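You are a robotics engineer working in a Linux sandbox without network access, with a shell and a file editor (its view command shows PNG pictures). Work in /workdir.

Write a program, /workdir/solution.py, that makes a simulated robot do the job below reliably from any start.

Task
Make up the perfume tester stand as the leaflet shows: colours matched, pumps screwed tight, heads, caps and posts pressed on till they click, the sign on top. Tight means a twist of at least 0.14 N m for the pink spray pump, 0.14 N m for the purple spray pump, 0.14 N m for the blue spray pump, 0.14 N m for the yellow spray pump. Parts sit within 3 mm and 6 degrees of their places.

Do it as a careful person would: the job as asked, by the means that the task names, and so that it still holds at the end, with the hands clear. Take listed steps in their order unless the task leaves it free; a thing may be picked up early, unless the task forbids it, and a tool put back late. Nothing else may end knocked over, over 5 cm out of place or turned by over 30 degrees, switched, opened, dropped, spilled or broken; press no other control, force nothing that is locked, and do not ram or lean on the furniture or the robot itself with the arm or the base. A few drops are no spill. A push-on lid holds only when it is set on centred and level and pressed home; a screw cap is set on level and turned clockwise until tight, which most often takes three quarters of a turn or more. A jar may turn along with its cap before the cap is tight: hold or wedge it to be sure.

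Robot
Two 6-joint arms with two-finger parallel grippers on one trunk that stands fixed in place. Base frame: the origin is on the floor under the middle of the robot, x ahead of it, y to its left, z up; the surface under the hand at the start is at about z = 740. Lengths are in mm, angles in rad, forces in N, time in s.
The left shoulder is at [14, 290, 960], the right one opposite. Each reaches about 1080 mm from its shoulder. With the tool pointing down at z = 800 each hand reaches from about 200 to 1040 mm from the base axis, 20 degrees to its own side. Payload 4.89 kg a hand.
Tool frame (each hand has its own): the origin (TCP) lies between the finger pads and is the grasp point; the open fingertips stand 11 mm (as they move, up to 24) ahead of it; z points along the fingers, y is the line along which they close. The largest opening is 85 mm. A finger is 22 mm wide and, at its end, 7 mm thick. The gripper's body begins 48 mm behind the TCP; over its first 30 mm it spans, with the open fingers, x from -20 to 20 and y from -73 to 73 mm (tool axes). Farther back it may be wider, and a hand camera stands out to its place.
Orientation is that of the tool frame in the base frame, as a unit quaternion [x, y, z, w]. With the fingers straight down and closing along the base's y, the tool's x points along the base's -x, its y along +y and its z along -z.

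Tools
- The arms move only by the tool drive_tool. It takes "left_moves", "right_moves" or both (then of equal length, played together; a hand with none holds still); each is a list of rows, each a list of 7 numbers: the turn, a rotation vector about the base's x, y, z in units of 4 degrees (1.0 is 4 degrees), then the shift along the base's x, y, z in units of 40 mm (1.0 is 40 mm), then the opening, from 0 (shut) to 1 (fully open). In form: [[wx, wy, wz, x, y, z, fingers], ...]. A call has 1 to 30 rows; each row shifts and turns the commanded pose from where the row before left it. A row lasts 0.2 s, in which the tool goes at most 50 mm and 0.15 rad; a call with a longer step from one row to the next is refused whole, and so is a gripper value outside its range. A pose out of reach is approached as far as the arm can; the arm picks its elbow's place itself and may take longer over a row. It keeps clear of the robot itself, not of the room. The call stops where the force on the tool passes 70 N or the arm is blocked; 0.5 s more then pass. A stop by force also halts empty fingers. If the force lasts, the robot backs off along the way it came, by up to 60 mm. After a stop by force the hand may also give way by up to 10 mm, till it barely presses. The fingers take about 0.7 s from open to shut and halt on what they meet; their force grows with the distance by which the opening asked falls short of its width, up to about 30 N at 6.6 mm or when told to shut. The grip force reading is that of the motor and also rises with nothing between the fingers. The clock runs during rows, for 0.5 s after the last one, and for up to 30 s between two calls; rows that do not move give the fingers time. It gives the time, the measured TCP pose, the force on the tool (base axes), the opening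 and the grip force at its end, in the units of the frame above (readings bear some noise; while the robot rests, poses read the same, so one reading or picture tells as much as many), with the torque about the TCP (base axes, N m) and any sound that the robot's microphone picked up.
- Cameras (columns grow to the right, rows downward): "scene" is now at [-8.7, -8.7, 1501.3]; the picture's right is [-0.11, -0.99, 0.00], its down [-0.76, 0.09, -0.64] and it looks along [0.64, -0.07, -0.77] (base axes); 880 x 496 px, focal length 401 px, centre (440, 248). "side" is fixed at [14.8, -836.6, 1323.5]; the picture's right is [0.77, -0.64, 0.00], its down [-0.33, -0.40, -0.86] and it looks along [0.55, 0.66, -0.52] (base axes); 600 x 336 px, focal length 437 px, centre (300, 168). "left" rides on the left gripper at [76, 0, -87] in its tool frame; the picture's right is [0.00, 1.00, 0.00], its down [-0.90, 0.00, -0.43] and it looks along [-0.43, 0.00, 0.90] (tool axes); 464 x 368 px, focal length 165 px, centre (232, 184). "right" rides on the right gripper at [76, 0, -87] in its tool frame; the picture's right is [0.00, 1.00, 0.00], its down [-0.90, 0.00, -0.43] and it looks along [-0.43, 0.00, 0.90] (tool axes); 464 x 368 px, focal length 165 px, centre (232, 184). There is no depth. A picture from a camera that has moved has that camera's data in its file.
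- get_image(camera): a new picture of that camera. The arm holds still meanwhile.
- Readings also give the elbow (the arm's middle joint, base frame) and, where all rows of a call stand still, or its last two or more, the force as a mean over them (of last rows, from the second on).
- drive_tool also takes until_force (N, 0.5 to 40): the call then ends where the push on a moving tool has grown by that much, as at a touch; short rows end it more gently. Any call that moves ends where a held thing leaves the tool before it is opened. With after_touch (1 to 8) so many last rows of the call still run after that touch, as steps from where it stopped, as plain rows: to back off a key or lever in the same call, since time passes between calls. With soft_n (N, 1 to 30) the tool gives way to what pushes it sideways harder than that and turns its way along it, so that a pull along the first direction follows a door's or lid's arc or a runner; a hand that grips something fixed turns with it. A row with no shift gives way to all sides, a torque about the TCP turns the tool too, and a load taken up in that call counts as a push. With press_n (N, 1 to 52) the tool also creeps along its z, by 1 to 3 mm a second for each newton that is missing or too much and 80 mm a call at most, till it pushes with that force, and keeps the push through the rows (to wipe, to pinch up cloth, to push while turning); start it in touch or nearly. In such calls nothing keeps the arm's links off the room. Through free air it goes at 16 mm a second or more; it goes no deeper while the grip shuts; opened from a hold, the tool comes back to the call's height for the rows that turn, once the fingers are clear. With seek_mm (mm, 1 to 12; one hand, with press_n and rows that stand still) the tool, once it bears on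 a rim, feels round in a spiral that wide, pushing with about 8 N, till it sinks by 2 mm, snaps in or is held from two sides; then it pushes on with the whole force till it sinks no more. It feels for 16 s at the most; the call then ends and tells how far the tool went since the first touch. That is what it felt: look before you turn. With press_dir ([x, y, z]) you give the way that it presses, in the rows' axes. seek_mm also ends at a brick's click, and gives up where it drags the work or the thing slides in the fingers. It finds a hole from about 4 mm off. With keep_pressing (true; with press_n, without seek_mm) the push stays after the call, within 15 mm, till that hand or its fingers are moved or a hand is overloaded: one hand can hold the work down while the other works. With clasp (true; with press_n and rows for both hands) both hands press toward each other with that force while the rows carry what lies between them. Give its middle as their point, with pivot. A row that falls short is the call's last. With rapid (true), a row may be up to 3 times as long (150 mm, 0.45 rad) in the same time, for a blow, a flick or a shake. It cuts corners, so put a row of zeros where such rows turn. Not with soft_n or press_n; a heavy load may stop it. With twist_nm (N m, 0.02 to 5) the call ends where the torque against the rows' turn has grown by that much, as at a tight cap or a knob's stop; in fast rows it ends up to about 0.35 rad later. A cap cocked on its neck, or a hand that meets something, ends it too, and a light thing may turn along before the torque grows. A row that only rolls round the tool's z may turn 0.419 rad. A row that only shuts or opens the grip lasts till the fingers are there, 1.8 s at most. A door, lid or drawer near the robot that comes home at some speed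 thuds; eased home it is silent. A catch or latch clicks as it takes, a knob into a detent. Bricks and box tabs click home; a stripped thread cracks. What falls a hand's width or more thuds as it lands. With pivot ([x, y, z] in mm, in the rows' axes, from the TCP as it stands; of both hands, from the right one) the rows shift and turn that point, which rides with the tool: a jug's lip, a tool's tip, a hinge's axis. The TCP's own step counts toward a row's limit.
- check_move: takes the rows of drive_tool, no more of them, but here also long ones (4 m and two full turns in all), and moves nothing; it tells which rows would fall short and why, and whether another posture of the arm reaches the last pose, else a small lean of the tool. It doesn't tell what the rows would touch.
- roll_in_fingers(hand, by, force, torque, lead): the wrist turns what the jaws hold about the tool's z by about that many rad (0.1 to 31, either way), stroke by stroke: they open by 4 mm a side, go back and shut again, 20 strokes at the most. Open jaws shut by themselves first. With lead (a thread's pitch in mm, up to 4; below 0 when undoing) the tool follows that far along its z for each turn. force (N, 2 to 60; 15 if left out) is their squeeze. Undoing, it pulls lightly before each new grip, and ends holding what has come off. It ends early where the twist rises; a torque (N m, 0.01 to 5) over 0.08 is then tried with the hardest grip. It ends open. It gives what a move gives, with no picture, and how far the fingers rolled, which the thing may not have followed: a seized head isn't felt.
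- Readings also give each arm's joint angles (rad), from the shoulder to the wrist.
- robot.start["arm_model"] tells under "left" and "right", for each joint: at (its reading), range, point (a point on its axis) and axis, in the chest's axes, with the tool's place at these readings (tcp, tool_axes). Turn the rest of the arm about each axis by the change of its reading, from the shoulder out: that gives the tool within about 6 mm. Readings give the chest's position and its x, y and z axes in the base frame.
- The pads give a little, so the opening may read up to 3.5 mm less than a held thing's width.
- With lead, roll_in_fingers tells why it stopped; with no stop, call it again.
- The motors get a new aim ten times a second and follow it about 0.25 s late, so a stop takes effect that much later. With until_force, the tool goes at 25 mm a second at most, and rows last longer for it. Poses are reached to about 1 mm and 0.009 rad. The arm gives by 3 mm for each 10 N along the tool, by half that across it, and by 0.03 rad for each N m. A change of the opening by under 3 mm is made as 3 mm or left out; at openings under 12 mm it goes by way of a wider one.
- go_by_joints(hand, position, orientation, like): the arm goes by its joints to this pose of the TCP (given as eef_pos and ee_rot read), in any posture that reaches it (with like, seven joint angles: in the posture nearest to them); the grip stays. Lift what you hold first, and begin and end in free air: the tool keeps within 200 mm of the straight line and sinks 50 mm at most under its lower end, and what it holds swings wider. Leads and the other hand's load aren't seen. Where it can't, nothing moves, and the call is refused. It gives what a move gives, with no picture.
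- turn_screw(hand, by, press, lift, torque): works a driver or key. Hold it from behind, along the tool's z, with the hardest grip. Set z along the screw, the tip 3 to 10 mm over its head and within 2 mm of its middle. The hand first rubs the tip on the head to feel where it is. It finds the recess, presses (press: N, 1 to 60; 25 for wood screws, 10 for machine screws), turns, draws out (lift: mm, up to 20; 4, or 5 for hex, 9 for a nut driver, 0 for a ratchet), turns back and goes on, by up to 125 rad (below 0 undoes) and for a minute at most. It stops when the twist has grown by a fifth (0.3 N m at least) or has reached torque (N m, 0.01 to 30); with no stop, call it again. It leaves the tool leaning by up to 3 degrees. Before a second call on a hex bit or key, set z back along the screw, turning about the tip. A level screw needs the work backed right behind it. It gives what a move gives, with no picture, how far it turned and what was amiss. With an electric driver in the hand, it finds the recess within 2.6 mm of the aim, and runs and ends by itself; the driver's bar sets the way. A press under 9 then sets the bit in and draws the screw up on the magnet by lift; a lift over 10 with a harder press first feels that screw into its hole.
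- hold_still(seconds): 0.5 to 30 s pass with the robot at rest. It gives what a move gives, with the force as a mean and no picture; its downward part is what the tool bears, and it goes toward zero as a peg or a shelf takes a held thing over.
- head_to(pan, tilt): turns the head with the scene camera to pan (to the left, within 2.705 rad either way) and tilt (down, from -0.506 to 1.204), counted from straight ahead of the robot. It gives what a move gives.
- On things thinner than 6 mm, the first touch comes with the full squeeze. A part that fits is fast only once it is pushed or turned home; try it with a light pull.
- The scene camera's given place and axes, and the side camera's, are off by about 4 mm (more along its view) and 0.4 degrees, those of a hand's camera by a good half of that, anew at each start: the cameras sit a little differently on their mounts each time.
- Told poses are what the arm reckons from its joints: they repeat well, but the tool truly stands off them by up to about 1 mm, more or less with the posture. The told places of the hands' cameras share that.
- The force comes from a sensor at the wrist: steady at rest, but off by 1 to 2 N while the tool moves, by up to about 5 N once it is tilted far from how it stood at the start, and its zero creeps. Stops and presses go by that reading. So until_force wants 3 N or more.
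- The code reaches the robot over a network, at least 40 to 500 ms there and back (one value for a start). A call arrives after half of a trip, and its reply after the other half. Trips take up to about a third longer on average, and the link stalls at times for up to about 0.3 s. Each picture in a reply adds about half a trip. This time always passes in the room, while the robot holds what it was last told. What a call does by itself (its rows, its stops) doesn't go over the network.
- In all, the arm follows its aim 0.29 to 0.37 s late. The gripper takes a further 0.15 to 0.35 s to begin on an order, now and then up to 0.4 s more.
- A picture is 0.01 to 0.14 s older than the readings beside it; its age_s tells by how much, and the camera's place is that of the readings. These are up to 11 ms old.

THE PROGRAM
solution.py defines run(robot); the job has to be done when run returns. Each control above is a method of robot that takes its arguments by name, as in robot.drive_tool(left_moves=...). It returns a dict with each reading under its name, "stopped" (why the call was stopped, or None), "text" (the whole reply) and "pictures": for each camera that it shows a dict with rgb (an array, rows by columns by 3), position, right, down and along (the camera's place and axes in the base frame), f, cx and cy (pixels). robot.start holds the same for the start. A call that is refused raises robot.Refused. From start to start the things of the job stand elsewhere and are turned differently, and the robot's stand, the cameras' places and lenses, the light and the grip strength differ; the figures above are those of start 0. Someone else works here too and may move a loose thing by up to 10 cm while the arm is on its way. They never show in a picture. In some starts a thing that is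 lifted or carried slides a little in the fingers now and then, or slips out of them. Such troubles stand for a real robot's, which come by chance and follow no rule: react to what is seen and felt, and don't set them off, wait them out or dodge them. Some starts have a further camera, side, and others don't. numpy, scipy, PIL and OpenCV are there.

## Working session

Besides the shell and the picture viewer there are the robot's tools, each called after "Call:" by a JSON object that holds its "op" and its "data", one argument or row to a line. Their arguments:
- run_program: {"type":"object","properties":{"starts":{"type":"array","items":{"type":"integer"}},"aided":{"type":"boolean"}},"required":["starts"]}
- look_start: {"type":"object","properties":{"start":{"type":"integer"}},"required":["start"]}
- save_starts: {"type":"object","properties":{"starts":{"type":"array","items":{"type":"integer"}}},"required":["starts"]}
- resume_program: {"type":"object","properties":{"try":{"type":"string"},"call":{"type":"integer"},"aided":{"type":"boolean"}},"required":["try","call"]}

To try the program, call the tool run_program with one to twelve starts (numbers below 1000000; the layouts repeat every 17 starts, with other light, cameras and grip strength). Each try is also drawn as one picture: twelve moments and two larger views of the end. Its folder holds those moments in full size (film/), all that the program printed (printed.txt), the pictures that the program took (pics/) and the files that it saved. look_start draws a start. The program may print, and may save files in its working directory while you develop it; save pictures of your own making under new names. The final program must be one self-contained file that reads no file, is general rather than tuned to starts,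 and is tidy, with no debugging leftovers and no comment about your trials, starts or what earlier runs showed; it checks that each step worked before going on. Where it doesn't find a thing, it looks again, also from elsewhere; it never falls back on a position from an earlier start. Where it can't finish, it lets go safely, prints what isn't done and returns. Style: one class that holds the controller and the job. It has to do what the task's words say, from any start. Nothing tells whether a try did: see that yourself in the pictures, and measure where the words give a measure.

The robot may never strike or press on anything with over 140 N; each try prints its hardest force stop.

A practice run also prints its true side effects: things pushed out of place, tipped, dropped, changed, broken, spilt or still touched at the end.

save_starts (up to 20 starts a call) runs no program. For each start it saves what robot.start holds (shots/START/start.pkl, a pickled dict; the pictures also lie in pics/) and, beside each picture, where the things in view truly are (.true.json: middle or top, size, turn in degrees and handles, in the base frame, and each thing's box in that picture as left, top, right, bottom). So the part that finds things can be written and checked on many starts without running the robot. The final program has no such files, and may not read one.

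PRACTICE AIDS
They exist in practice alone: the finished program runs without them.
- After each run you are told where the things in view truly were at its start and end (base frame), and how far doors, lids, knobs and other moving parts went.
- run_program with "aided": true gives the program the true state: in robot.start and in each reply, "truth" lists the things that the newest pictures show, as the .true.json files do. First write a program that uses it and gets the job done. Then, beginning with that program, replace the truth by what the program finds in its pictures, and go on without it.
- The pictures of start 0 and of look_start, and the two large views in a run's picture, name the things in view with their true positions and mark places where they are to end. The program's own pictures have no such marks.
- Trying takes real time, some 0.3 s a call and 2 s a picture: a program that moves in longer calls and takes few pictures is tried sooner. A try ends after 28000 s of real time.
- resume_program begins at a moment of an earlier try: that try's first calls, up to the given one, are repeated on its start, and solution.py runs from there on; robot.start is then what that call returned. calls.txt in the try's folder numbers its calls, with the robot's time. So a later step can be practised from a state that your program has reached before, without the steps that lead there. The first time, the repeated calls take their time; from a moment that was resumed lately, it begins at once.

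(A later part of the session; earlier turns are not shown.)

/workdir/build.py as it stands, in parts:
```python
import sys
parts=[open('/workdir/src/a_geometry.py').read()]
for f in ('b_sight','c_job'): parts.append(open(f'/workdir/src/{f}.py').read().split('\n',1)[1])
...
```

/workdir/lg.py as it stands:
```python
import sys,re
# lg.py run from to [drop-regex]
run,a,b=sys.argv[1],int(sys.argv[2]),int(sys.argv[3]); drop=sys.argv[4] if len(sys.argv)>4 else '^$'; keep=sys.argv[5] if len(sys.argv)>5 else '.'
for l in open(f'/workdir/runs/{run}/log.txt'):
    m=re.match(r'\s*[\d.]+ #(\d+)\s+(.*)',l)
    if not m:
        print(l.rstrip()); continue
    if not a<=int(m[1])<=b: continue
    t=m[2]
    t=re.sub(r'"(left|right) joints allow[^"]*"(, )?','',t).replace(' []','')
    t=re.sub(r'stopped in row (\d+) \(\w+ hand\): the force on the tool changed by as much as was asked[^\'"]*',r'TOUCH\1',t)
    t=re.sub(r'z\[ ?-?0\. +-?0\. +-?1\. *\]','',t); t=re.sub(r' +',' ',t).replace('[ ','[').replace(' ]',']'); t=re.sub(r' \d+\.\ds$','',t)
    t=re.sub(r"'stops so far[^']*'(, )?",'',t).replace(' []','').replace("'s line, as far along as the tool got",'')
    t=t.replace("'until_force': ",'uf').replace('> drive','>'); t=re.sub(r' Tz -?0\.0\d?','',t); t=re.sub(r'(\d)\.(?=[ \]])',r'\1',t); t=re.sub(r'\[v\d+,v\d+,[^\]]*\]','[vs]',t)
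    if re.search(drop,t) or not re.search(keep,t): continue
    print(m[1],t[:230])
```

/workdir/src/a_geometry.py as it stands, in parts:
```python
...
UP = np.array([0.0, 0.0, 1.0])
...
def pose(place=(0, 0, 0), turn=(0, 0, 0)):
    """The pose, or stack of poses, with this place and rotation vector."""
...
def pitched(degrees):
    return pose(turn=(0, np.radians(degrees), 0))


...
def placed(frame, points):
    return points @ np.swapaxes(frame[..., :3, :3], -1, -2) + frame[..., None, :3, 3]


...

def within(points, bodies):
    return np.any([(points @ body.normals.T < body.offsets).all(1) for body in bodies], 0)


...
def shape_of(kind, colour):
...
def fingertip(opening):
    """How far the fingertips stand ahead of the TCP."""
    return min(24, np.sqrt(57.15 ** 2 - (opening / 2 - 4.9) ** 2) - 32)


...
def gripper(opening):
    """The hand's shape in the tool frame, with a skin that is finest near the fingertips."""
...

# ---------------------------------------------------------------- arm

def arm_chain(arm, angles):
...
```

```bash
cd /workdir; python lg.py 010_start2 150 345 'xx' '^> r' | cut -c1-60 | tr '\n' ';' | cut -c1-2600; echo; sed -n 323,328p runs/010_start2/calls.txt
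```

```text
272 > r 19 [851.2, -169.5, 958.7] F [-0.2, -0.5, -1.2] w 85.;274 > r 15 [724.1, -169.2, 959.6] F [-0.5, 0.1, -1.1] w 85.2;276 > r 15 [724.1, -297.0, 959.3] F [-0.3, -0.1, -0.5] w 85.;278 > r 15 [851.6, -296.6, 959.2] F [-0.4, -0.4, -0.7] w 85.;280 > r 30 [857.7, -195.2, 892.9] F [-0.5, -0.5, -0.7] w 85.;281 > r 8 [858.9, -174.7, 878.7] F [-0.3, -0.2, -1.1] w 85.2;283 > r 15 [731.4, -174.1, 878.9] F [0.0, 0.0, -1.0] w 85.2 ;285 > r 15 [730.9, -301.5, 879.0] F [-0.6, -0.3, -0.9] w 85.;287 > r 15 [858.0, -301.6, 878.7] F [-0.4, 0.1, -0.8] w 85.2;289 > r 30 [855.9, -194.6, 945.7] F [-0.6, -1.1, -0.7] w 85.;290 > r 8 [855.1, -172.4, 959.5] F [-0.7, -0.4, -1.2] w 85.2;292 > r 15 [727.7, -172.4, 958.8] F [-0.3, 0.0, -0.8] w 85.2;294 > r 15 [727.8, -299.6, 959.5] F [-0.1, 0.2, -1.2] w 85.2;296 > r 15 [854.9, -299.4, 959.1] F [-1.0, -0.8, -0.5] w 85.;298 > r 30 [857.8, -198.0, 892.6] F [0.0, -0.2, -0.4] w 85.2;299 > r 8 [858.7, -177.1, 878.5] F [-0.4, -0.6, -0.4] w 85.2;301 > r 15 [731.6, -177.2, 879.2] F [-0.1, -0.5, -0.8] w 85.;303 > r 15 [731.7, -304.3, 878.6] F [-0.5, -0.3, -1.1] w 85.;305 > r 15 [859.0, -304.0, 879.0] F [-0.6, -0.6, -1.4] w 85.;307 > r 30 [855.1, -196.9, 945.3] F [-0.7, 0.0, -1.0] w 85.2;308 > r 8 [855.0, -174.3, 959.1] F [-0.9, 0.1, -0.9] w 85.2 ;310 > r 15 [727.6, -174.5, 959.3] F [-0.5, -0.5, -1.2] w 85.;312 > r 15 [727.5, -301.7, 959.2] F [-0.4, 0.2, -0.5] w 85.2;314 > r 15 [854.8, -301.7, 959.5] F [0.3, 0.2, -1.1] w 85.2 ;316 > r 30 [857.6, -199.8, 892.8] F [-0.9, -1.1, -0.3] w 85.;317 > r 8 [858.5, -179.0, 879.0] F [0.0, -0.5, -0.3] w 85.2 ;319 > r 15 [731.3, -178.9, 879.2] F [-0.2, -0.5, -0.9] w 85.;321 > r 15 [731.4, -306.7, 878.4] F [-0.5, -0.5, -0.6] w 85.;323 > r 15 [858.7, -306.6, 878.4] F [-1.0, -0.2, -0.6] w 85.;325 > r 30 [855.8,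 -199.5, 945.4] F [-0.6, -0.7, -1.3] w 85.;326 > r 8 [855.1, -176.7, 959.4] F [-0.7, -0.7, -0.9] w 85.2;328 > r 15 [727.3, -177.0, 959.2] F [-0.3, -0.6, -0.7] w 85.;330 > r 15 [727.8, -304.4, 959.4] F [-0.3, 0.4, -0.9] w 85.2;331 > r 4 [727.9, -304.1, 1004.2] F [-0.2, -0.5, -1.1] w 85.;332 > r 27 [852.2, -169.8, 961.0] F [-0.6, -1.0, -0.7] w 85.;334 > r 15 [725.3, -169.9, 960.8] F [-0.4, -0.5, -0.7] w 85.;336 > r 15 [725.3, -296.8, 960.8] F [-0.8, 0.2, -0.4] w 85.2;338 > r 15 [853.0, -297.0, 961.0] F [-1.3, -1.1, -1.2] w 85.;340 > r 30 [855.6, -195.6, 894.0] F [0.1, -1.2, -0.5] w 85.2;341 > r 8 [856.1, -174.9, 880.6] F [-0.5, -0.7, -0.5] w 85.2;343 > r 15 [728.6, -174.1, 880.5] F [-0.1, -0.4, -0.2] w 85.;345 > r 15 [728.4, -301.6, 880.6] F [-0.7, -0.5, -0.6] w 85.;

323 818.1 s drive_tool
324 818.4 s get_image
325 831.1 s drive_tool
326 833.6 s drive_tool
327 833.9 s get_image
328 838.0 s drive_tool
```

```bash
cd /workdir; cp -r src /tmp/src_v1; python - <<'E'
p='/workdir/src/a_geometry.py'; s=open(p).read()
def rep(a,b,cnt=1):
    global s
    assert s.count(a)>=1,a
    s=s.replace(a,b)
rep('''def within(points, bodies):
    return np.any([(points @ body.normals.T < body.offsets).all(1) for body in bodies], 0)
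''','''def within(points, bodies, grow=0.0):
    return np.any([(points @ body.normals.T < body.offsets + grow).all(1) for body in bodies], 0)


def bottom_of(shape, frames):
    return placed(frames, shape.corners)[..., 2].min(-1)
''')
rep('''# ---------------------------------------------------------------- arm
''','''GRIPS = {  # the stretch of the axis that the pads may take, the width there, the tool's best lean from it, a cost
    "bottle": [(45, 69, 36, 0, 0)], "pump": [(4, 18.6, 29.4, -45, 0)], "head": [(3, 16, 15.8, 0, 0)],
    "cap": [(11, 32, 27.4, 0, 0)], "post": [(117, 138, 7.9, 0, 0), (62, 115, 14, 0, 3)], "sign": [(24, 50, 18, 0, 0)]}


@functools.cache
def holds_for(kind):
    """Ways to hold a kind of part, the best first. The pads are to take much of it, and well off their edges."""
    holds, skin, aside = {}, shape_of(kind, None).skin, -28 * (kind == "sign")
    for (low, high, width, best, extra), lean, bite in itertools.product(
            GRIPS[kind], range(-135, 136, 15), range(12, -4, -3)):
        line, tip = np.linspace((aside, 0, low), (aside, 0, high), 31), fingertip(width)
        tools = pose(line) @ pitched(180 + lean) @ pose(UP * (bite - tip))
        x, _, z = placed(inv(tools), line).T
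        cover = np.clip(np.minimum(11 - abs(x), tip - z), 0, 8).mean(0) * (high - low)
        cover *= (abs(lean) > 90) | (placed(tools, np.array([[-11, 0, tip], [11, 0, tip]]))[..., 2].min(1) >= low)
        tool = tools[cover.argmax()]
        if cover.max() > 12 and not within(placed(inv(tool), skin), gripper(width).bodies[:4], 4).any():
            cost = extra + abs(lean - best) / 15 + 3 * (15 < lean < 75) + 200 / cover.max()
            holds.setdefault((width, lean, bite * bool(lean)), Record(tool=tool, width=width, cost=cost))
    return sorted(holds.values(), key=lambda hold: hold.cost)


# ---------------------------------------------------------------- arm
''')
open(p,'w').write(s)
E
python - <<'E'
import sys; sys.path[:0]=['/workdir/src']
from a_geometry import *
import time
for k in GRIPS:
    t=time.time(); H=holds_for(k); print(k,len(H),round(time.time()-t,1))
    def d(h):
        T=h.tool; l=round(np.degrees(np.arctan2(-T[0,2],-T[2,2]))); tip=placed(T,np.array([[0,0,fingertip(h.width)]]))[0]
        return f"{l}:({tip[0]:.0f},{tip[2]:.0f})c{h.cost:.1f}"
    print('  ',*[d(h) for h in H[:12]],'...',*[d(h) for h in H[-4:]])
E
```

```text
bottle 97 0.1
   0:(0,45)c1.3 -15:(2,48)c2.5 15:(-2,48)c2.5 -15:(3,49)c2.5 15:(-3,49)c2.5 -15:(2,48)c2.5 15:(-2,48)c2.5 -15:(1,49)c2.6 15:(-1,49)c2.6 -15:(0,48)c2.7 15:(0,48)c2.7 15:(1,48)c2.8 ... -75:(0,56)c20.6 75:(0,56)c20.6 105:(0,58)c22.6 -105:(0,57)c22.6
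pump 85 0.1
   -45:(6,12)c3.5 -60:(8,14)c4.0 -45:(4,12)c4.7 -30:(4,10)c4.7 -75:(9,15)c4.9 -30:(3,10)c5.0 -15:(3,7)c5.0 -15:(2,7)c5.1 -60:(5,14)c5.1 -15:(2,7)c5.2 -75:(12,15)c5.2 -15:(1,7)c5.2 ... -105:(0,16)c19.6 45:(0,12)c20.8 135:(2,16)c21.2 105:(0,16)c25.6
head 73 0.0
   0:(0,3)c2.8 -15:(2,6)c4.9 15:(-2,6)c4.9 -15:(2,6)c4.9 15:(-2,6)c4.9 -15:(1,6)c5.2 15:(-1,6)c5.2 -15:(0,6)c5.3 15:(0,6)c5.3 -15:(-1,6)c5.4 15:(1,6)c5.4 -30:(3,9)c7.5 ... 135:(2,14)c19.0 60:(-3,13)c20.1 -105:(0,16)c22.6 105:(0,15)c22.6
cap 97 0.1
   0:(0,12)c1.5 15:(-3,14)c2.7 -15:(3,14)c2.7 -15:(2,14)c2.8 15:(-2,14)c2.8 -15:(2,14)c2.8 15:(-2,14)c2.8 -15:(1,14)c2.9 15:(-1,14)c2.9 15:(0,15)c3.0 -15:(0,15)c3.0 15:(1,14)c3.1 ... -75:(0,22)c21.5 75:(0,22)c21.5 -105:(0,29)c22.6 105:(0,25)c22.6
post 188 0.1
   0:(0,118)c1.5 -15:(3,120)c2.7 15:(-3,120)c2.7 -15:(2,120)c2.8 15:(-2,120)c2.8 -15:(2,120)c2.8 15:(-2,120)c2.8 -15:(1,120)c2.9 15:(-1,120)c2.9 15:(0,120)c3.0 -15:(0,120)c3.0 15:(1,120)c3.1 ... -75:(0,80)c23.4 75:(0,80)c23.4 105:(0,104)c25.4 -105:(0,78)c25.4
sign 37 0.2
   0:(-28,24)c1.2 -15:(-25,27)c2.3 15:(-31,27)c2.3 -15:(-26,27)c2.3 15:(-30,27)c2.3 -15:(-26,27)c2.3 15:(-30,27)c2.3 -15:(-27,27)c2.4 15:(-29,27)c2.4 -15:(-28,27)c2.5 15:(-28,27)c2.5 -15:(-29,27)c2.7 ... 45:(-30,32)c9.0 45:(-28,32)c10.8 -45:(-30,37)c12.2 45:(-26,33)c15.2
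```

```bash
cd /workdir; wc -l src/*.py; cat src/a_geometry.py
```

```text
  278 src/a_geometry.py
  242 src/b_sight.py
  780 src/c_job.py
   86 src/d_dev.py
 1386 total
"""Makes up the perfume tester stand: bottles, pumps, heads, caps, posts and sign.

Things are found by matching solid models against the colours in several pictures and are then
measured by their edges from close by. Every grasp is chosen for reach and room, and every step is
checked by touch, sound and sight. Lengths are in mm; poses are 4x4 matrices in the base frame.
"""
import contextlib
import copy
import functools
import itertools
from types import SimpleNamespace as Record

import cv2
import numpy as np
from numpy.linalg import inv, norm
from scipy.spatial import ConvexHull, cKDTree
from scipy.spatial.transform import Rotation

TABLE = 740.0
UP = np.array([0.0, 0.0, 1.0])
HANDS = {"left": 1, "right": -1}
COLOURS = ("pink", "purple", "blue", "yellow")


# ---------------------------------------------------------------- poses

def pose(place=(0, 0, 0), turn=(0, 0, 0)):
    """The pose, or stack of poses, with this place and rotation vector."""
    place, turn = np.broadcast_arrays(np.asarray(place, float), np.asarray(turn, float))
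    out = np.zeros(place.shape[:-1] + (4, 4))
    out[..., :3, :3] = Rotation.from_rotvec(np.array(turn).reshape(-1, 3)).as_matrix().reshape(*place.shape, 3)
    out[..., :3, 3], out[..., 3, 3] = place, 1
    return out


def spun(angle):
    return pose(turn=np.multiply.outer(angle, UP))


def spins(count):
    return spun(np.arange(count) * 2 * np.pi / count)


def pitched(degrees):
    return pose(turn=(0, np.radians(degrees), 0))


def nudged(frame, shift=(0, 0, 0), turn=(0, 0, 0)):
    """The pose shifted, and turned about its own origin, both in base axes."""
    out = pose(turn=turn) @ frame
    out[..., :3, 3] = frame[..., :3, 3] + shift
    return out


def at_height(frame, z):
    return nudged(frame, UP * (z - frame[2, 3]))


def drawn_back(tool, distance):
    return tool @ pose(np.multiply.outer(distance, -UP))


def step_between(start, end):
    return end[:3, 3] - start[:3, 3], Rotation.from_matrix(end[:3, :3] @ start[:3, :3].T).as_rotvec()


def placed(frame, points):
    return points @ np.swapaxes(frame[..., :3, :3], -1, -2) + frame[..., None, :3, 3]


def unit(vectors):
    return vectors / np.maximum(norm(vectors, axis=-1, keepdims=True), 1e-9)


def ramp(value, low, high):
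    return np.clip((value - low) / (high - low), 0, 1)


DOWN = pitched(180)


# ---------------------------------------------------------------- solid models

def circle(count=32):
    angle = np.arange(count) * 2 * np.pi / count
    return np.c_[np.cos(angle), np.sin(angle)] * 1.003


def rectangle(half_x, half_y, corner=0):
    signs = np.array([[1, 1], [-1, 1], [-1, -1], [1, -1]], float)
    if not corner:
        return signs * (half_x, half_y)
    angle = (np.linspace(0, np.pi / 2, 5) + np.arange(4)[:, None] * np.pi / 2).ravel()
    return np.repeat(signs * (half_x - corner, half_y - corner), 5, 0) + corner * np.c_[np.cos(angle), np.sin(angle)]


def solid(outline, levels, stuff=None, frame=np.eye(4)):
    """A convex body: the outline, scaled at each (height, scale). Its edges come in short bits."""
    rings = placed(frame, np.array([np.c_[outline * scale, np.full(len(outline), z)] for z, scale in levels]))
    after = np.roll(rings, -1, 1)
    sides = unit(np.cross(after[:-1] - rings[:-1], rings[1:] - rings[:-1]))
    lid = np.broadcast_to(frame[:3, 2], (1, len(outline), 3))
    faces = np.vstack([-lid, sides, lid])

    def rows(*parts):
        return np.vstack([part.reshape(-1, 3) for part in parts])

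    start, run = rows(rings, rings[:-1]), rows(after - rings, rings[1:] - rings[:-1])
    count = np.ceil(norm(run, axis=1) / 2.5 + 0.1).astype(int)
    edge = np.repeat(np.arange(len(start)), count)
    along = (np.arange(len(edge)) - (np.cumsum(count) - count)[edge] + 0.5) / count[edge]
    bits = np.stack([start[edge] + along[:, None] * run[edge], (run / count[:, None])[edge],
                     rows(faces[:-1], np.roll(sides, 1, 1))[edge], rows(faces[1:], sides)[edge]], 1)
    normals = rows(sides, lid[:, 0], -lid[:, 0])
    offsets = (normals * rows(rings[:-1], rings[-1, 0], rings[0, 0])).sum(1)
    return Record(corners=rows(rings), edges=bits, normals=normals, offsets=offsets, stuff=stuff)


def rod(radius, bottom, top, stuff=None, at=(0, 0)):
    return solid(circle() * radius, [(bottom, 1), (top, 1)], stuff, pose((*at, 0)))


def box(half_x, half_y, bottom, top, stuff=None, at=(0, 0)):
    return solid(rectangle(half_x, half_y), [(bottom, 1), (top, 1)], stuff, pose((*at, 0)))


def label(half_height, half_width, centre, stuff, angle):
    """A thin upright sheet that faces along x, spun about z by the angle."""
    return solid(rectangle(half_height, half_width), [(0, 1), (0.2, 1)], stuff, spun(angle) @ pose(centre) @ pitched(90))


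def scatter(body, count):
    """Evenly spread points on a body, their normals and the body's area; count is a function of the area."""
    hull = ConvexHull(body.corners)
    a, b, c = body.corners[hull.simplices.T]
    areas = np.cumsum(norm(np.cross(b - a, c - a), axis=1)) / 2
    index = np.arange(int(count(areas[-1]))) + 0.5
    face = np.searchsorted(areas, index / len(index) * areas[-1])
    u, v = np.sqrt(index * 0.7548777 % 1)[:, None], (index * 0.5698403 % 1)[:, None]
    return (1 - u) * a[face] + u * ((1 - v) * b[face] + v * c[face]), hull.equations[face, :3], areas[-1]


def within(points, bodies, grow=0.0):
    return np.any([(points @ body.normals.T < body.offsets + grow).all(1) for body in bodies], 0)


def bottom_of(shape, frames):
    return placed(frames, shape.corners)[..., 2].min(-1)


def model(*bodies):
    """A thing's shape: its bodies and edges, a skin of points, and fewer points that carry its colours."""
    skin = [scatter(body, lambda area: min(area / 10, 25 * area ** 0.45))[0] for body in bodies]
    samples = []
    for body in bodies:
        points, normals, area = scatter(body, lambda area: 10 + 0.8 * area ** 0.5)
        shown = ~within(points + 0.1 * normals, bodies) & bool(body.stuff)
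        samples += [(point, normal * 8 * area ** 0.6 / len(points), body.stuff)
                    for point, normal in zip(points[shown], normals[shown])]
    edges = np.vstack([body.edges for body in bodies])
    return Record(bodies=bodies, edges=edges, skin=np.vstack(skin + [edges[::2, 0]]),
                  corners=np.vstack([body.corners for body in bodies]),
                  points=np.array([s[0] for s in samples]), facing=np.array([s[1] for s in samples]),
                  stuffs=np.array([s[2] for s in samples]))


POCKETS = [(x, -24) for x in (-105, -35, 35, 105)]
TAGS = [(x, -55.5) for x, _ in POCKETS]
POST_HOLES = [(-120, 48), (120, 48)]
BLOCK_HOLES = [(-30, 0), (30, 0)]
RACK_HOLES = [(x, 0) for x in (-84, -28, 28, 84)]


def shape_of(kind, colour):
    if kind == "leaflet":
        bare = [box(15, 250, -1.1, -1, "table", (-17, 0)), *[box(60, 20, -1.1, -1, "table", (60, y)) for y in (-233, 233)]]
        return model(solid(rectangle(2, 211), [(0, 1), (315, 1)], "print", pitched(32)), *bare)
    if kind == "stand":
        return model(box(145, 66, 0, 30, "wood"), *[box(18.75, 18.75, 29.9, 30.15, None, at) for at in POCKETS],
                     *[box(22.2, 6.7, 30, 30.4, "tag", at) for at in TAGS],
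                     *[rod(5.2, 29.9, 30.15, None, at) for at in POST_HOLES])
    if kind == "rack":
        return model(box(110, 20, 0, 64, "pale"))
    if kind == "block":
        return model(box(55, 18, 0, 25, "pale"))
    if kind == "sign":
        return model(box(135, 9, 0, 50, "wood"), *[rod(4.5, 49.9, 50.15, None, (x, 0)) for x, _ in POST_HOLES],
                     *[label(21, 105, (9, 0, 25), "purple", angle) for angle in (np.pi / 2, -np.pi / 2)])
    if kind == "post":
        return model(rod(4.6, -19.5, 0, "yellow"), rod(6.7, 0, 115.2, "yellow"), rod(3.7, 115.2, 138.6, "yellow"))
    if kind == "bottle":
        levels = [(0, 0.83), (0.9, 0.95), (3, 1), (69, 1), (71.1, 0.95), (72, 0.83)]
        return model(solid(rectangle(18, 18, 4.3), levels, "white"), rod(8.4, 72, 85, "white"), rod(6.1, 84.9, 85.15),
                     *[label(19.7, 13.7, (18, 0, 46), colour, k * np.pi / 2) for k in range(4)])
    if kind == "pump":
        return model(rod(2.15, -55.7, 0, "white"), rod(14.55, 0, 18.6, colour), rod(10.6, 18.6, 24.5), rod(3, 24.5, 33.6))
    radius, height, bore = {"head": (7.65, 16.1, 3.3), "cap": (13.5, 32, 11.2)}[kind]
    return model(solid(circle(), [(0, radius), (height - 0.7, radius), (height, radius - 0.7)], colour),
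                 rod(bore, -0.15, 0.1))


def fingertip(opening):
    """How far the fingertips stand ahead of the TCP."""
    return min(24, np.sqrt(57.15 ** 2 - (opening / 2 - 4.9) ** 2) - 32)


@functools.cache
def gripper(opening):
    """The hand's shape in the tool frame, with a skin that is finest near the fingertips."""
    half, tip = opening / 2, fingertip(opening)
    bodies = [box(31, 40, -100, -62), rod(40, -200, -90), box(14, 22, -124, -82, None, (-42, 0)),
              box(36, 24, -126, -83, None, (66, 0))]
    knee = -60 - half * 0.5
    links = [(11, [(half, tip - 38), (half + 7, tip - 38), (half + 7, tip), (half, tip)]),
             (8, [(half + 7, tip - 42), (half + 19, tip - 42), (half + 13, tip - 8), (half + 7, tip - 4)]),
             (14, [(half + 7, tip - 40), (half + 32, tip - 43), (half + 34, tip - 52), (70, knee), (70, knee - 12), (30, -92)]),
             (20, [(half + 1, tip - 40), (half + 14, tip - 40), (half + 15, tip - 50), (22, -84), (6, -84), (6, -74)])]
    for side, (width, outline) in itertools.product((0, np.pi), links):
        bodies.append(solid(np.array(outline)[ConvexHull(outline).vertices], [(-width, 1), (width, 1)], None,
                            pose(turn=side * UP) @ pose(turn=np.full(3, 2 * np.pi / 27 ** 0.5))))
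    shape = model(*bodies)
    cell = np.where(shape.skin[:, 2:] > -20, 4, 11)
    shape.skin = shape.skin[np.unique(np.c_[shape.skin // cell, cell], axis=0, return_index=True)[1]]
    return shape


GRIPS = {  # the stretch of the axis that the pads may take, the width there, the tool's best lean from it, a cost
    "bottle": [(45, 69, 36, 0, 0)], "pump": [(4, 18.6, 29.4, -45, 0)], "head": [(3, 16, 15.8, 0, 0)],
    "cap": [(11, 32, 27.4, 0, 0)], "post": [(117, 138, 7.9, 0, 0), (62, 115, 14, 0, 3)], "sign": [(24, 50, 18, 0, 0)]}


@functools.cache
def holds_for(kind):
    """Ways to hold a kind of part, the best first. The pads are to take much of it, and well off their edges."""
    holds, skin, aside = {}, shape_of(kind, None).skin, -28 * (kind == "sign")
    for (low, high, width, best, extra), lean, bite in itertools.product(
            GRIPS[kind], range(-135, 136, 15), range(12, -4, -3)):
        line, tip = np.linspace((aside, 0, low), (aside, 0, high), 31), fingertip(width)
        tools = pose(line) @ pitched(180 + lean) @ pose(UP * (bite - tip))
        x, _, z = placed(inv(tools), line).T
        cover = np.clip(np.minimum(11 - abs(x), tip - z), 0, 8).mean(0) * (high - low)
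        cover *= (abs(lean) > 90) | (placed(tools, np.array([[-11, 0, tip], [11, 0, tip]]))[..., 2].min(1) >= low)
        tool = tools[cover.argmax()]
        if cover.max() > 12 and not within(placed(inv(tool), skin), gripper(width).bodies[:4], 4).any():
            cost = extra + abs(lean - best) / 15 + 3 * (15 < lean < 75) + 200 / cover.max()
            holds.setdefault((width, lean, bite * bool(lean)), Record(tool=tool, width=width, cost=cost))
    return sorted(holds.values(), key=lambda hold: hold.cost)


# ---------------------------------------------------------------- arm

def arm_chain(arm, angles):
    """Tool poses for rows of joint angles, and a point and the direction of each joint's axis."""
    frame, points, axes = arm.chest, [], []
    for point, axis, angle in zip(arm.points, arm.axes, (angles - arm.zero).T):
        frame = frame @ pose(point, np.outer(angle, axis))
        points.append(frame[:, :3, 3])
        axes.append(frame[:, :3, :3] @ axis)
        frame = frame @ pose(-point)
    return frame @ arm.tool, np.stack(points, 1), np.stack(axes, 1)


def arm_angles(arm, tools):
    """Joint angles for tool poses, in the posture of the start, and whether they keep off the limits."""
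    angles = np.tile(arm.zero, (len(tools), 1))
    for _ in range(40):
        now, points, axes = arm_chain(arm, angles)
        error = np.c_[(tools - now)[:, :3, 3] / 300, (tools - now)[:, :3, 2]]
        slope = np.dstack([np.cross(axes, now[:, None, :3, 3] - points) / 300, np.cross(axes, now[:, None, :3, 2])])
        step = np.linalg.solve(slope @ slope.transpose(0, 2, 1) + 1e-3 * np.eye(6), slope @ error[..., None])[..., 0]
        angles = np.clip(angles + step / np.maximum(abs(step).max(1, keepdims=True) / 0.4, 1), *arm.limits.T)
        if abs(step).max() < 1e-5:
            break
    roll = np.arctan2((np.cross(now[:, :3, 0], tools[:, :3, 0]) * axes[:, 5]).sum(1),
                      (now[:, :3, 0] * tools[:, :3, 0]).sum(1))
    angles[:, 5] = (angles[:, 5] + roll + np.pi) % (2 * np.pi) - np.pi
    spare = np.minimum(angles - arm.limits[:, 0], arm.limits[:, 1] - angles)
    return angles, (norm(error, axis=1) < 3e-3) & (spare > (0.1, 0.1, 0.3, 0.1, 0.1, 0.1)).all(1)
```

```bash
cd /workdir; cat src/b_sight.py
```

```text
from a_geometry import *
# ---------------------------------------------------------------- pictures

HUES = {  # ranges of hue and of saturation, with the table taken as grey
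    "pink": [(327, 361, 0.24, 1.1)], "purple": [(247, 293, 0.22, 1.1)], "blue": [(196, 230, 0.24, 1.1)],
    "yellow": [(41, 55, 0.3, 1.1), (31, 50, 0.6, 1.1)], "wood": [(15, 31, 0.22, 1.1)], "pale": [(30, 42, 0.25, 0.66)]}
EVIDENCE, SIZE = 60, 0.015
SHOWS = {"tag": COLOURS, "print": (*HUES, "white", "table")}


def view_of(picture):
    told = pose(picture["position"])
    told[:3, :3] = Rotation.from_matrix(np.transpose([picture[axis] for axis in ("right", "down", "along")])).as_matrix()
    rgb = picture["rgb"]
    return Record(rgb=rgb, size=np.array(rgb.shape[1::-1]), told=told, frame=told, focal=picture["f"],
                  centre=np.array([picture["cx"], picture["cy"]]) - 0.5, hand_depth=np.full(rgb.shape[:2], np.inf, "f4"))


def pixel_of(view, points):
    """Where points, given in the camera's frame, lie in the picture."""
    return points[..., :2] / np.maximum(points[..., 2:], 1) * view.focal + view.centre


def lookup(view, points):
    """The nearest pixels of points in the camera's frame, and whether they are in the picture."""
    pixels = np.rint(pixel_of(view, points)).astype(int)
    kept = np.clip(pixels, 3, view.size - 4)
    return (kept[..., 1], kept[..., 0]), (kept == pixels).all(-1) & (points[..., 2] > 20)


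def rays_of(view, columns, rows):
    columns, rows = np.broadcast_arrays(columns - view.centre[0], rows - view.centre[1])
    return np.stack([columns / view.focal, rows / view.focal, np.ones(rows.shape)], -1)


def on_level(view, rays, z):
    rays = rays @ view.frame[:3, :3].T
    return view.frame[:3, 3] + rays * ((z - view.frame[2, 3]) / np.minimum(rays[..., 2], -1e-3))[..., None]


def depth_of(rays, body, frame, grow=0.0):
    """The depth at which rays from the camera enter a body posed in the camera's frame; inf on a miss."""
    normals = body.normals @ frame[:3, :3].T
    slope = np.tensordot(normals, rays, (1, -1))
    reach = (body.offsets + grow + normals @ frame[:3, 3]).reshape((-1,) + (1,) * (slope.ndim - 1))
    depth = reach / np.where(abs(slope) < 1e-9, 1e-9, slope)
    enter, leave = np.where(slope < 0, depth, 0).max(0), np.where(slope < 0, np.inf, depth).min(0)
    return np.where((0 < enter) & (enter < leave), enter, np.inf)


def wipe(view):
    view.depth = view.hand_depth.copy()
    view.spent = {stuff: np.zeros(view.depth.shape, bool) for stuff in SHOWS["print"]}


def draw(view, shape, frame):
    """Enters a known thing in a view: it hides what lies behind it, and its colours are accounted for."""
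    frame = inv(view.frame) @ frame
    for body in shape.bodies:
        corners = placed(frame, body.corners)
        pixels = pixel_of(view, corners)
        low, high = np.clip([pixels.min(0) - 3, pixels.max(0) + 5], 0, view.size).astype(int)
        if corners[:, 2].max() < 1 or (low == high).any():
            continue
        window = np.s_[low[1]:high[1], low[0]:high[0]]
        depth = depth_of(rays_of(view, np.arange(low[0], high[0]), np.arange(low[1], high[1])[:, None]), body, frame)
        view.depth[window] = np.minimum(view.depth[window], depth)
        covered = cv2.dilate(np.isfinite(depth).astype(np.uint8), np.ones((5, 5))) > 0
        for stuff in SHOWS.get(body.stuff, [body.stuff] if body.stuff else []):
            view.spent[stuff][window] |= covered


def table_colour(view):
    """The colour of the bare table in front of the robot, or None if too little of it is in view."""
    rows, columns = np.mgrid[:view.size[1]:3, :view.size[0]:3]
    rgb, spot = view.rgb[::3, ::3].astype(float), on_level(view, rays_of(view, columns, rows), TABLE)
    value = rgb.max(2)
    bare = (np.isinf(view.depth[::3, ::3]) & (abs(spot[..., :2] - (750, 0)) < (290, 620)).all(2)
            & (rgb.min(2) > 0.72 * value))
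    if bare.sum() < 300:
        return None
    return np.median(rgb[bare & (abs(np.log((value + 1) / np.percentile(value[bare] + 1, 30))) < 0.3)], 0)


def sort_colours(view, grey):
    """For each stuff, a map of how well the pixels fit it, from -100 to 100."""
    rgb = cv2.GaussianBlur(view.rgb.astype("f4"), (0, 0), 0.6) / grey.astype("f4")
    hue, saturation, value = cv2.split(cv2.cvtColor(rgb, cv2.COLOR_RGB2HSV))
    maps = {stuff: ramp(value, 0.25, 0.45) * np.max([
        ramp(abs((hue - (low + high) / 2 + 180) % 360 - 180) - (high - low) / 2, 2, -2)
        * ramp(saturation - least, -0.08, 0.08) * ramp(saturation - most, 0.05, -0.05)
        for low, high, least, most in ranges], 0) for stuff, ranges in HUES.items()}
    around = cv2.medianBlur(np.uint8(np.clip(value, 0.9, 1.3) * 100), 25) / 100
    maps["white"] = cv2.dilate(ramp(value / around, 1.1, 1.4) * ramp(saturation, 0.32, 0.2), np.ones((3, 3)))
    maps["tag"] = np.max([maps[colour] for colour in COLOURS], 0)
    maps["table"] = ramp(value, 1.7, 1.4) * ramp(saturation, 0.26, 0.16)
    paper = ramp(value, 1.45, 1.8) * ramp(saturation, 0.26, 0.16)
    ink = ramp(cv2.morphologyEx(value, cv2.MORPH_BLACKHAT, np.ones((7, 7))) / (value + 0.1), 0.15, 0.3)
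    paper = cv2.morphologyEx(paper, cv2.MORPH_CLOSE, np.ones((15, 15)))
    maps["print"] = paper * ramp(cv2.blur(ink * paper, (61, 61)), 0.005, 0.02)
    view.maps = {stuff: np.int8(200 * chance - 100) for stuff, chance in maps.items()}


def unspent(view, stuff):
    return np.where(np.any([view.spent[one] for one in SHOWS.get(stuff, [stuff])], 0), 0, view.maps[stuff])


def matcher(views, shape, drawn=False):
    """A function that tells for poses how well the views' colours fit the shape (-1 to 1), and the share seen."""
    stuffs, index = np.unique(shape.stuffs, return_inverse=True)
    maps = [np.array([view.maps[stuff] if drawn else unspent(view, stuff) for stuff in stuffs]) for view in views]
    glimpse = 0.02 * norm(shape.facing, axis=1).sum()

    def match(frames):
        agree, seen, whole = np.zeros((3, len(frames)))
        for view, fits in zip(views, maps):
            local = inv(view.frame) @ frames
            near = np.flatnonzero(local[:, 2, 3] > norm(local[:, :2, 3], axis=1) / 2 - 100)
            points = placed(local[near], shape.points)
            facing = shape.facing @ local[near, :3, :3].transpose(0, 2, 1)
            area = np.maximum(-np.einsum("nij,nij->ni", points, facing), 0)
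            area *= view.focal ** 2 / np.maximum(np.einsum("nij,nij->ni", points, points), 90 ** 2) ** 1.5
            pixels, inside = lookup(view, points)
            whole[near] += area.sum(1)
            area *= inside & (points[..., 2] < view.depth[pixels] + 3)
            agree[near] += (area * fits[(index, *pixels)]).sum(1) / 100
            seen[near] += area.sum(1)
        return agree / (seen + 0.08 * whole + glimpse), seen / (whole + glimpse)

    return match


def guesses_for(views, shape, rests, chance, count=6000):
    """Poses in which a shape rests in one of the given ways with a point of it on a pixel of that point's colour."""
    guesses, count = [np.empty((0, 4, 4))], count // len(views)
    for view, stuff in itertools.product(views, sorted(set(shape.stuffs) - {"white"})):
        rows, columns = np.nonzero(cv2.erode(np.uint8(unspent(view, stuff) > 30), np.ones((2, 2))) & np.isinf(view.hand_depth))
        if len(rows):
            pick = chance.integers(len(rows), size=count)
            frames = spun(chance.uniform(0, 2 * np.pi, count)) @ rests[chance.integers(len(rests), size=count)]
            point = placed(frames, chance.choice(shape.points[shape.stuffs == stuff], count)[:, None])[:, 0]
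            guesses.append(nudged(frames, on_level(view, rays_of(view, columns[pick], rows[pick]), point[:, 2]) - point))
    return chance.permutation(np.vstack(guesses))


def climb(match, shape, frames, chance, stride, plane=np.eye(3)):
    """Shakes the best of some poses in the plane of two axes, ever more gently; gives the best pose and its match."""
    radius = norm(shape.corners[:, :2], axis=1).max() + np.ptp(shape.corners[:, 2]) / 4
    score = match(frames)[0]
    while True:
        order = np.argsort(-score)[:400]
        rivals = np.tril(norm(frames[order, None, :3, 3] - frames[order, :3, 3], axis=2) < 30, -1).sum(1)
        order = order[rivals < (5 if stride > 2 else 24)][:24]
        frames, score = frames[order], score[order]
        if stride < 0.7:
            return frames[0], score[0]
        shake = chance.normal(0, stride, (240, 3))
        more = nudged(frames[np.arange(240) % len(frames)], shake * (1, 1, 0) @ plane, shake * UP @ plane * 1.5 / radius)
        frames, score, stride = np.vstack([frames, more]), np.r_[score, match(more)[0]], stride * 0.65


def edges_in(view, shape, frame):
    """The bits of a shape's edges that show with the shape so posed in the camera's frame."""
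    edges = shape.edges
    towards = unit(inv(frame)[:3, 3] - edges[:, 0])
    first, second = (towards * edges[:, 2]).sum(1), (towards * edges[:, 3]).sum(1)
    sharp = (edges[:, 2] * edges[:, 3]).sum(1) < 0.5
    edges = edges[(first * second < 0) | (sharp & (np.minimum(first, second) > 0.15))]
    points = placed(frame, edges[:, 0])
    pixels, shown = lookup(view, points)
    shown &= points[:, 2] < cv2.erode(view.depth, np.ones((3, 3)))[pixels] + 4
    for body in shape.bodies:
        shown &= depth_of(points, body, frame, -0.15) > 1
    return edges[shown]


def trace_edges(view, shape, frame, reach):
    """Looks across each shown bit of edge for the picture's own edge, up to about reach pixels off."""
    edges = edges_in(view, shape, frame)
    if not len(edges):
        return None
    pixels = pixel_of(view, placed(frame, edges[:, 0]))
    run = pixel_of(view, placed(frame, edges[:, 0] + edges[:, 1])) - pixels
    across, steps = unit(run)[:, ::-1] * (1, -1), np.arange(-reach - 1.5, reach + 1.6, 0.5)
    grid = (pixels[:, None, None] + steps[:, None, None] * across[:, None, None]
            + np.array([[-1], [0], [1]]) * unit(run)[:, None, None]).reshape(len(edges), -1, 2).astype("f4")
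    profile = cv2.remap(view.rgb.astype("f4"), grid, None, cv2.INTER_CUBIC, borderMode=cv2.BORDER_REPLICATE)
    profile = profile.reshape(len(edges), -1, 3, 3).mean(2) @ [[0.33, 0.8, 0.4], [0.33, -0.8, 0.4], [0.33, 0, -0.8]]
    rise = norm(profile[:, 4:] - profile[:, :-4], axis=2)
    before, middle, after, steps = rise[:, :-2], rise[:, 1:-1], rise[:, 2:], steps[3:-3]
    merit = np.sqrt(middle) * (middle >= before) * (middle > after) * np.exp(-0.5 * (steps / reach) ** 2)
    best = np.arange(len(edges)), merit.argmax(1)
    offset = steps[best[1]] + 0.25 * (before - after)[best] / np.minimum((before - 2 * middle + after)[best], -1e-6)
    length, found = np.minimum(norm(run, axis=1), 3) / 3, merit[best] > 0
    return Record(points=edges[:, 0], pixels=pixels + across * (offset * found)[:, None], across=across, length=length,
                  weight=length * found * ramp(middle[best], 5, 20))


def fit_edges(scenes, spread, reaches=(4, 3, 2, 1.5, 1.5)):
    """Finds the numbers, expected within spread of zero, for which the models' edges lie on the pictures'.

    scenes(numbers) lists (view, shape, pose in the camera's frame). Also gives the share of edge confirmed.
    As the errors along an outline go together, each outline counts as a few measurements only.
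    """
    stiffness, numbers = np.diag((0.5 / np.maximum(spread, 1e-4)) ** 2), np.zeros(len(spread))
    for reach in reaches:
        traces = [trace_edges(*scene, reach) for scene in scenes(numbers)]
        if not any(traces):
            return numbers, 0.0

        def misses(trial):
            return np.concatenate([((pixel_of(view, placed(frame, trace.points)) - trace.pixels) * trace.across).sum(1)
                                   for (view, _, frame), trace in zip(scenes(trial), traces) if trace])

        weight, length = np.hstack([(trace.weight, trace.length) for trace in traces if trace])
        worth = weight * min(EVIDENCE * sum(map(bool, traces)) / length.sum(), 1)
        start = miss = misses(numbers)
        slope = np.transpose([(misses(numbers + step) - start) / 1e-5 for step in 1e-5 * np.eye(len(spread))])
        for _ in range(5):
            pull = slope.T * worth / (1 + (4 * miss / reach) ** 2) ** 1.5
            step = -np.linalg.solve(pull @ slope + stiffness, pull @ start + stiffness @ numbers)
            miss = start + slope @ step
        numbers = numbers + step
    return numbers, weight[abs(miss) < 0.7].sum() / (length.sum() + 1)


def fit_body(views, things, spread, pivot):
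    """The change of pose that fits things, as one body, to the views' edges, and the share of edge confirmed.

    The spread tells how far they may shift along and turn about the pivot's axes. Their apparent size is a poor
    measure of their distance, so it is left free.
    """
    def change(numbers):
        return pivot @ pose(numbers[:3], numbers[3:6]) @ inv(pivot)

    def scenes(numbers):
        moved = change(numbers)
        return [(view, thing.shape, inv(nudged(view.frame, (view.frame - pivot)[:3, 3] * numbers[6])) @ moved @ thing.frame)
                for view in views for thing in things]

    numbers, support = fit_edges(scenes, (*spread, SIZE))
    return change(numbers), support
```

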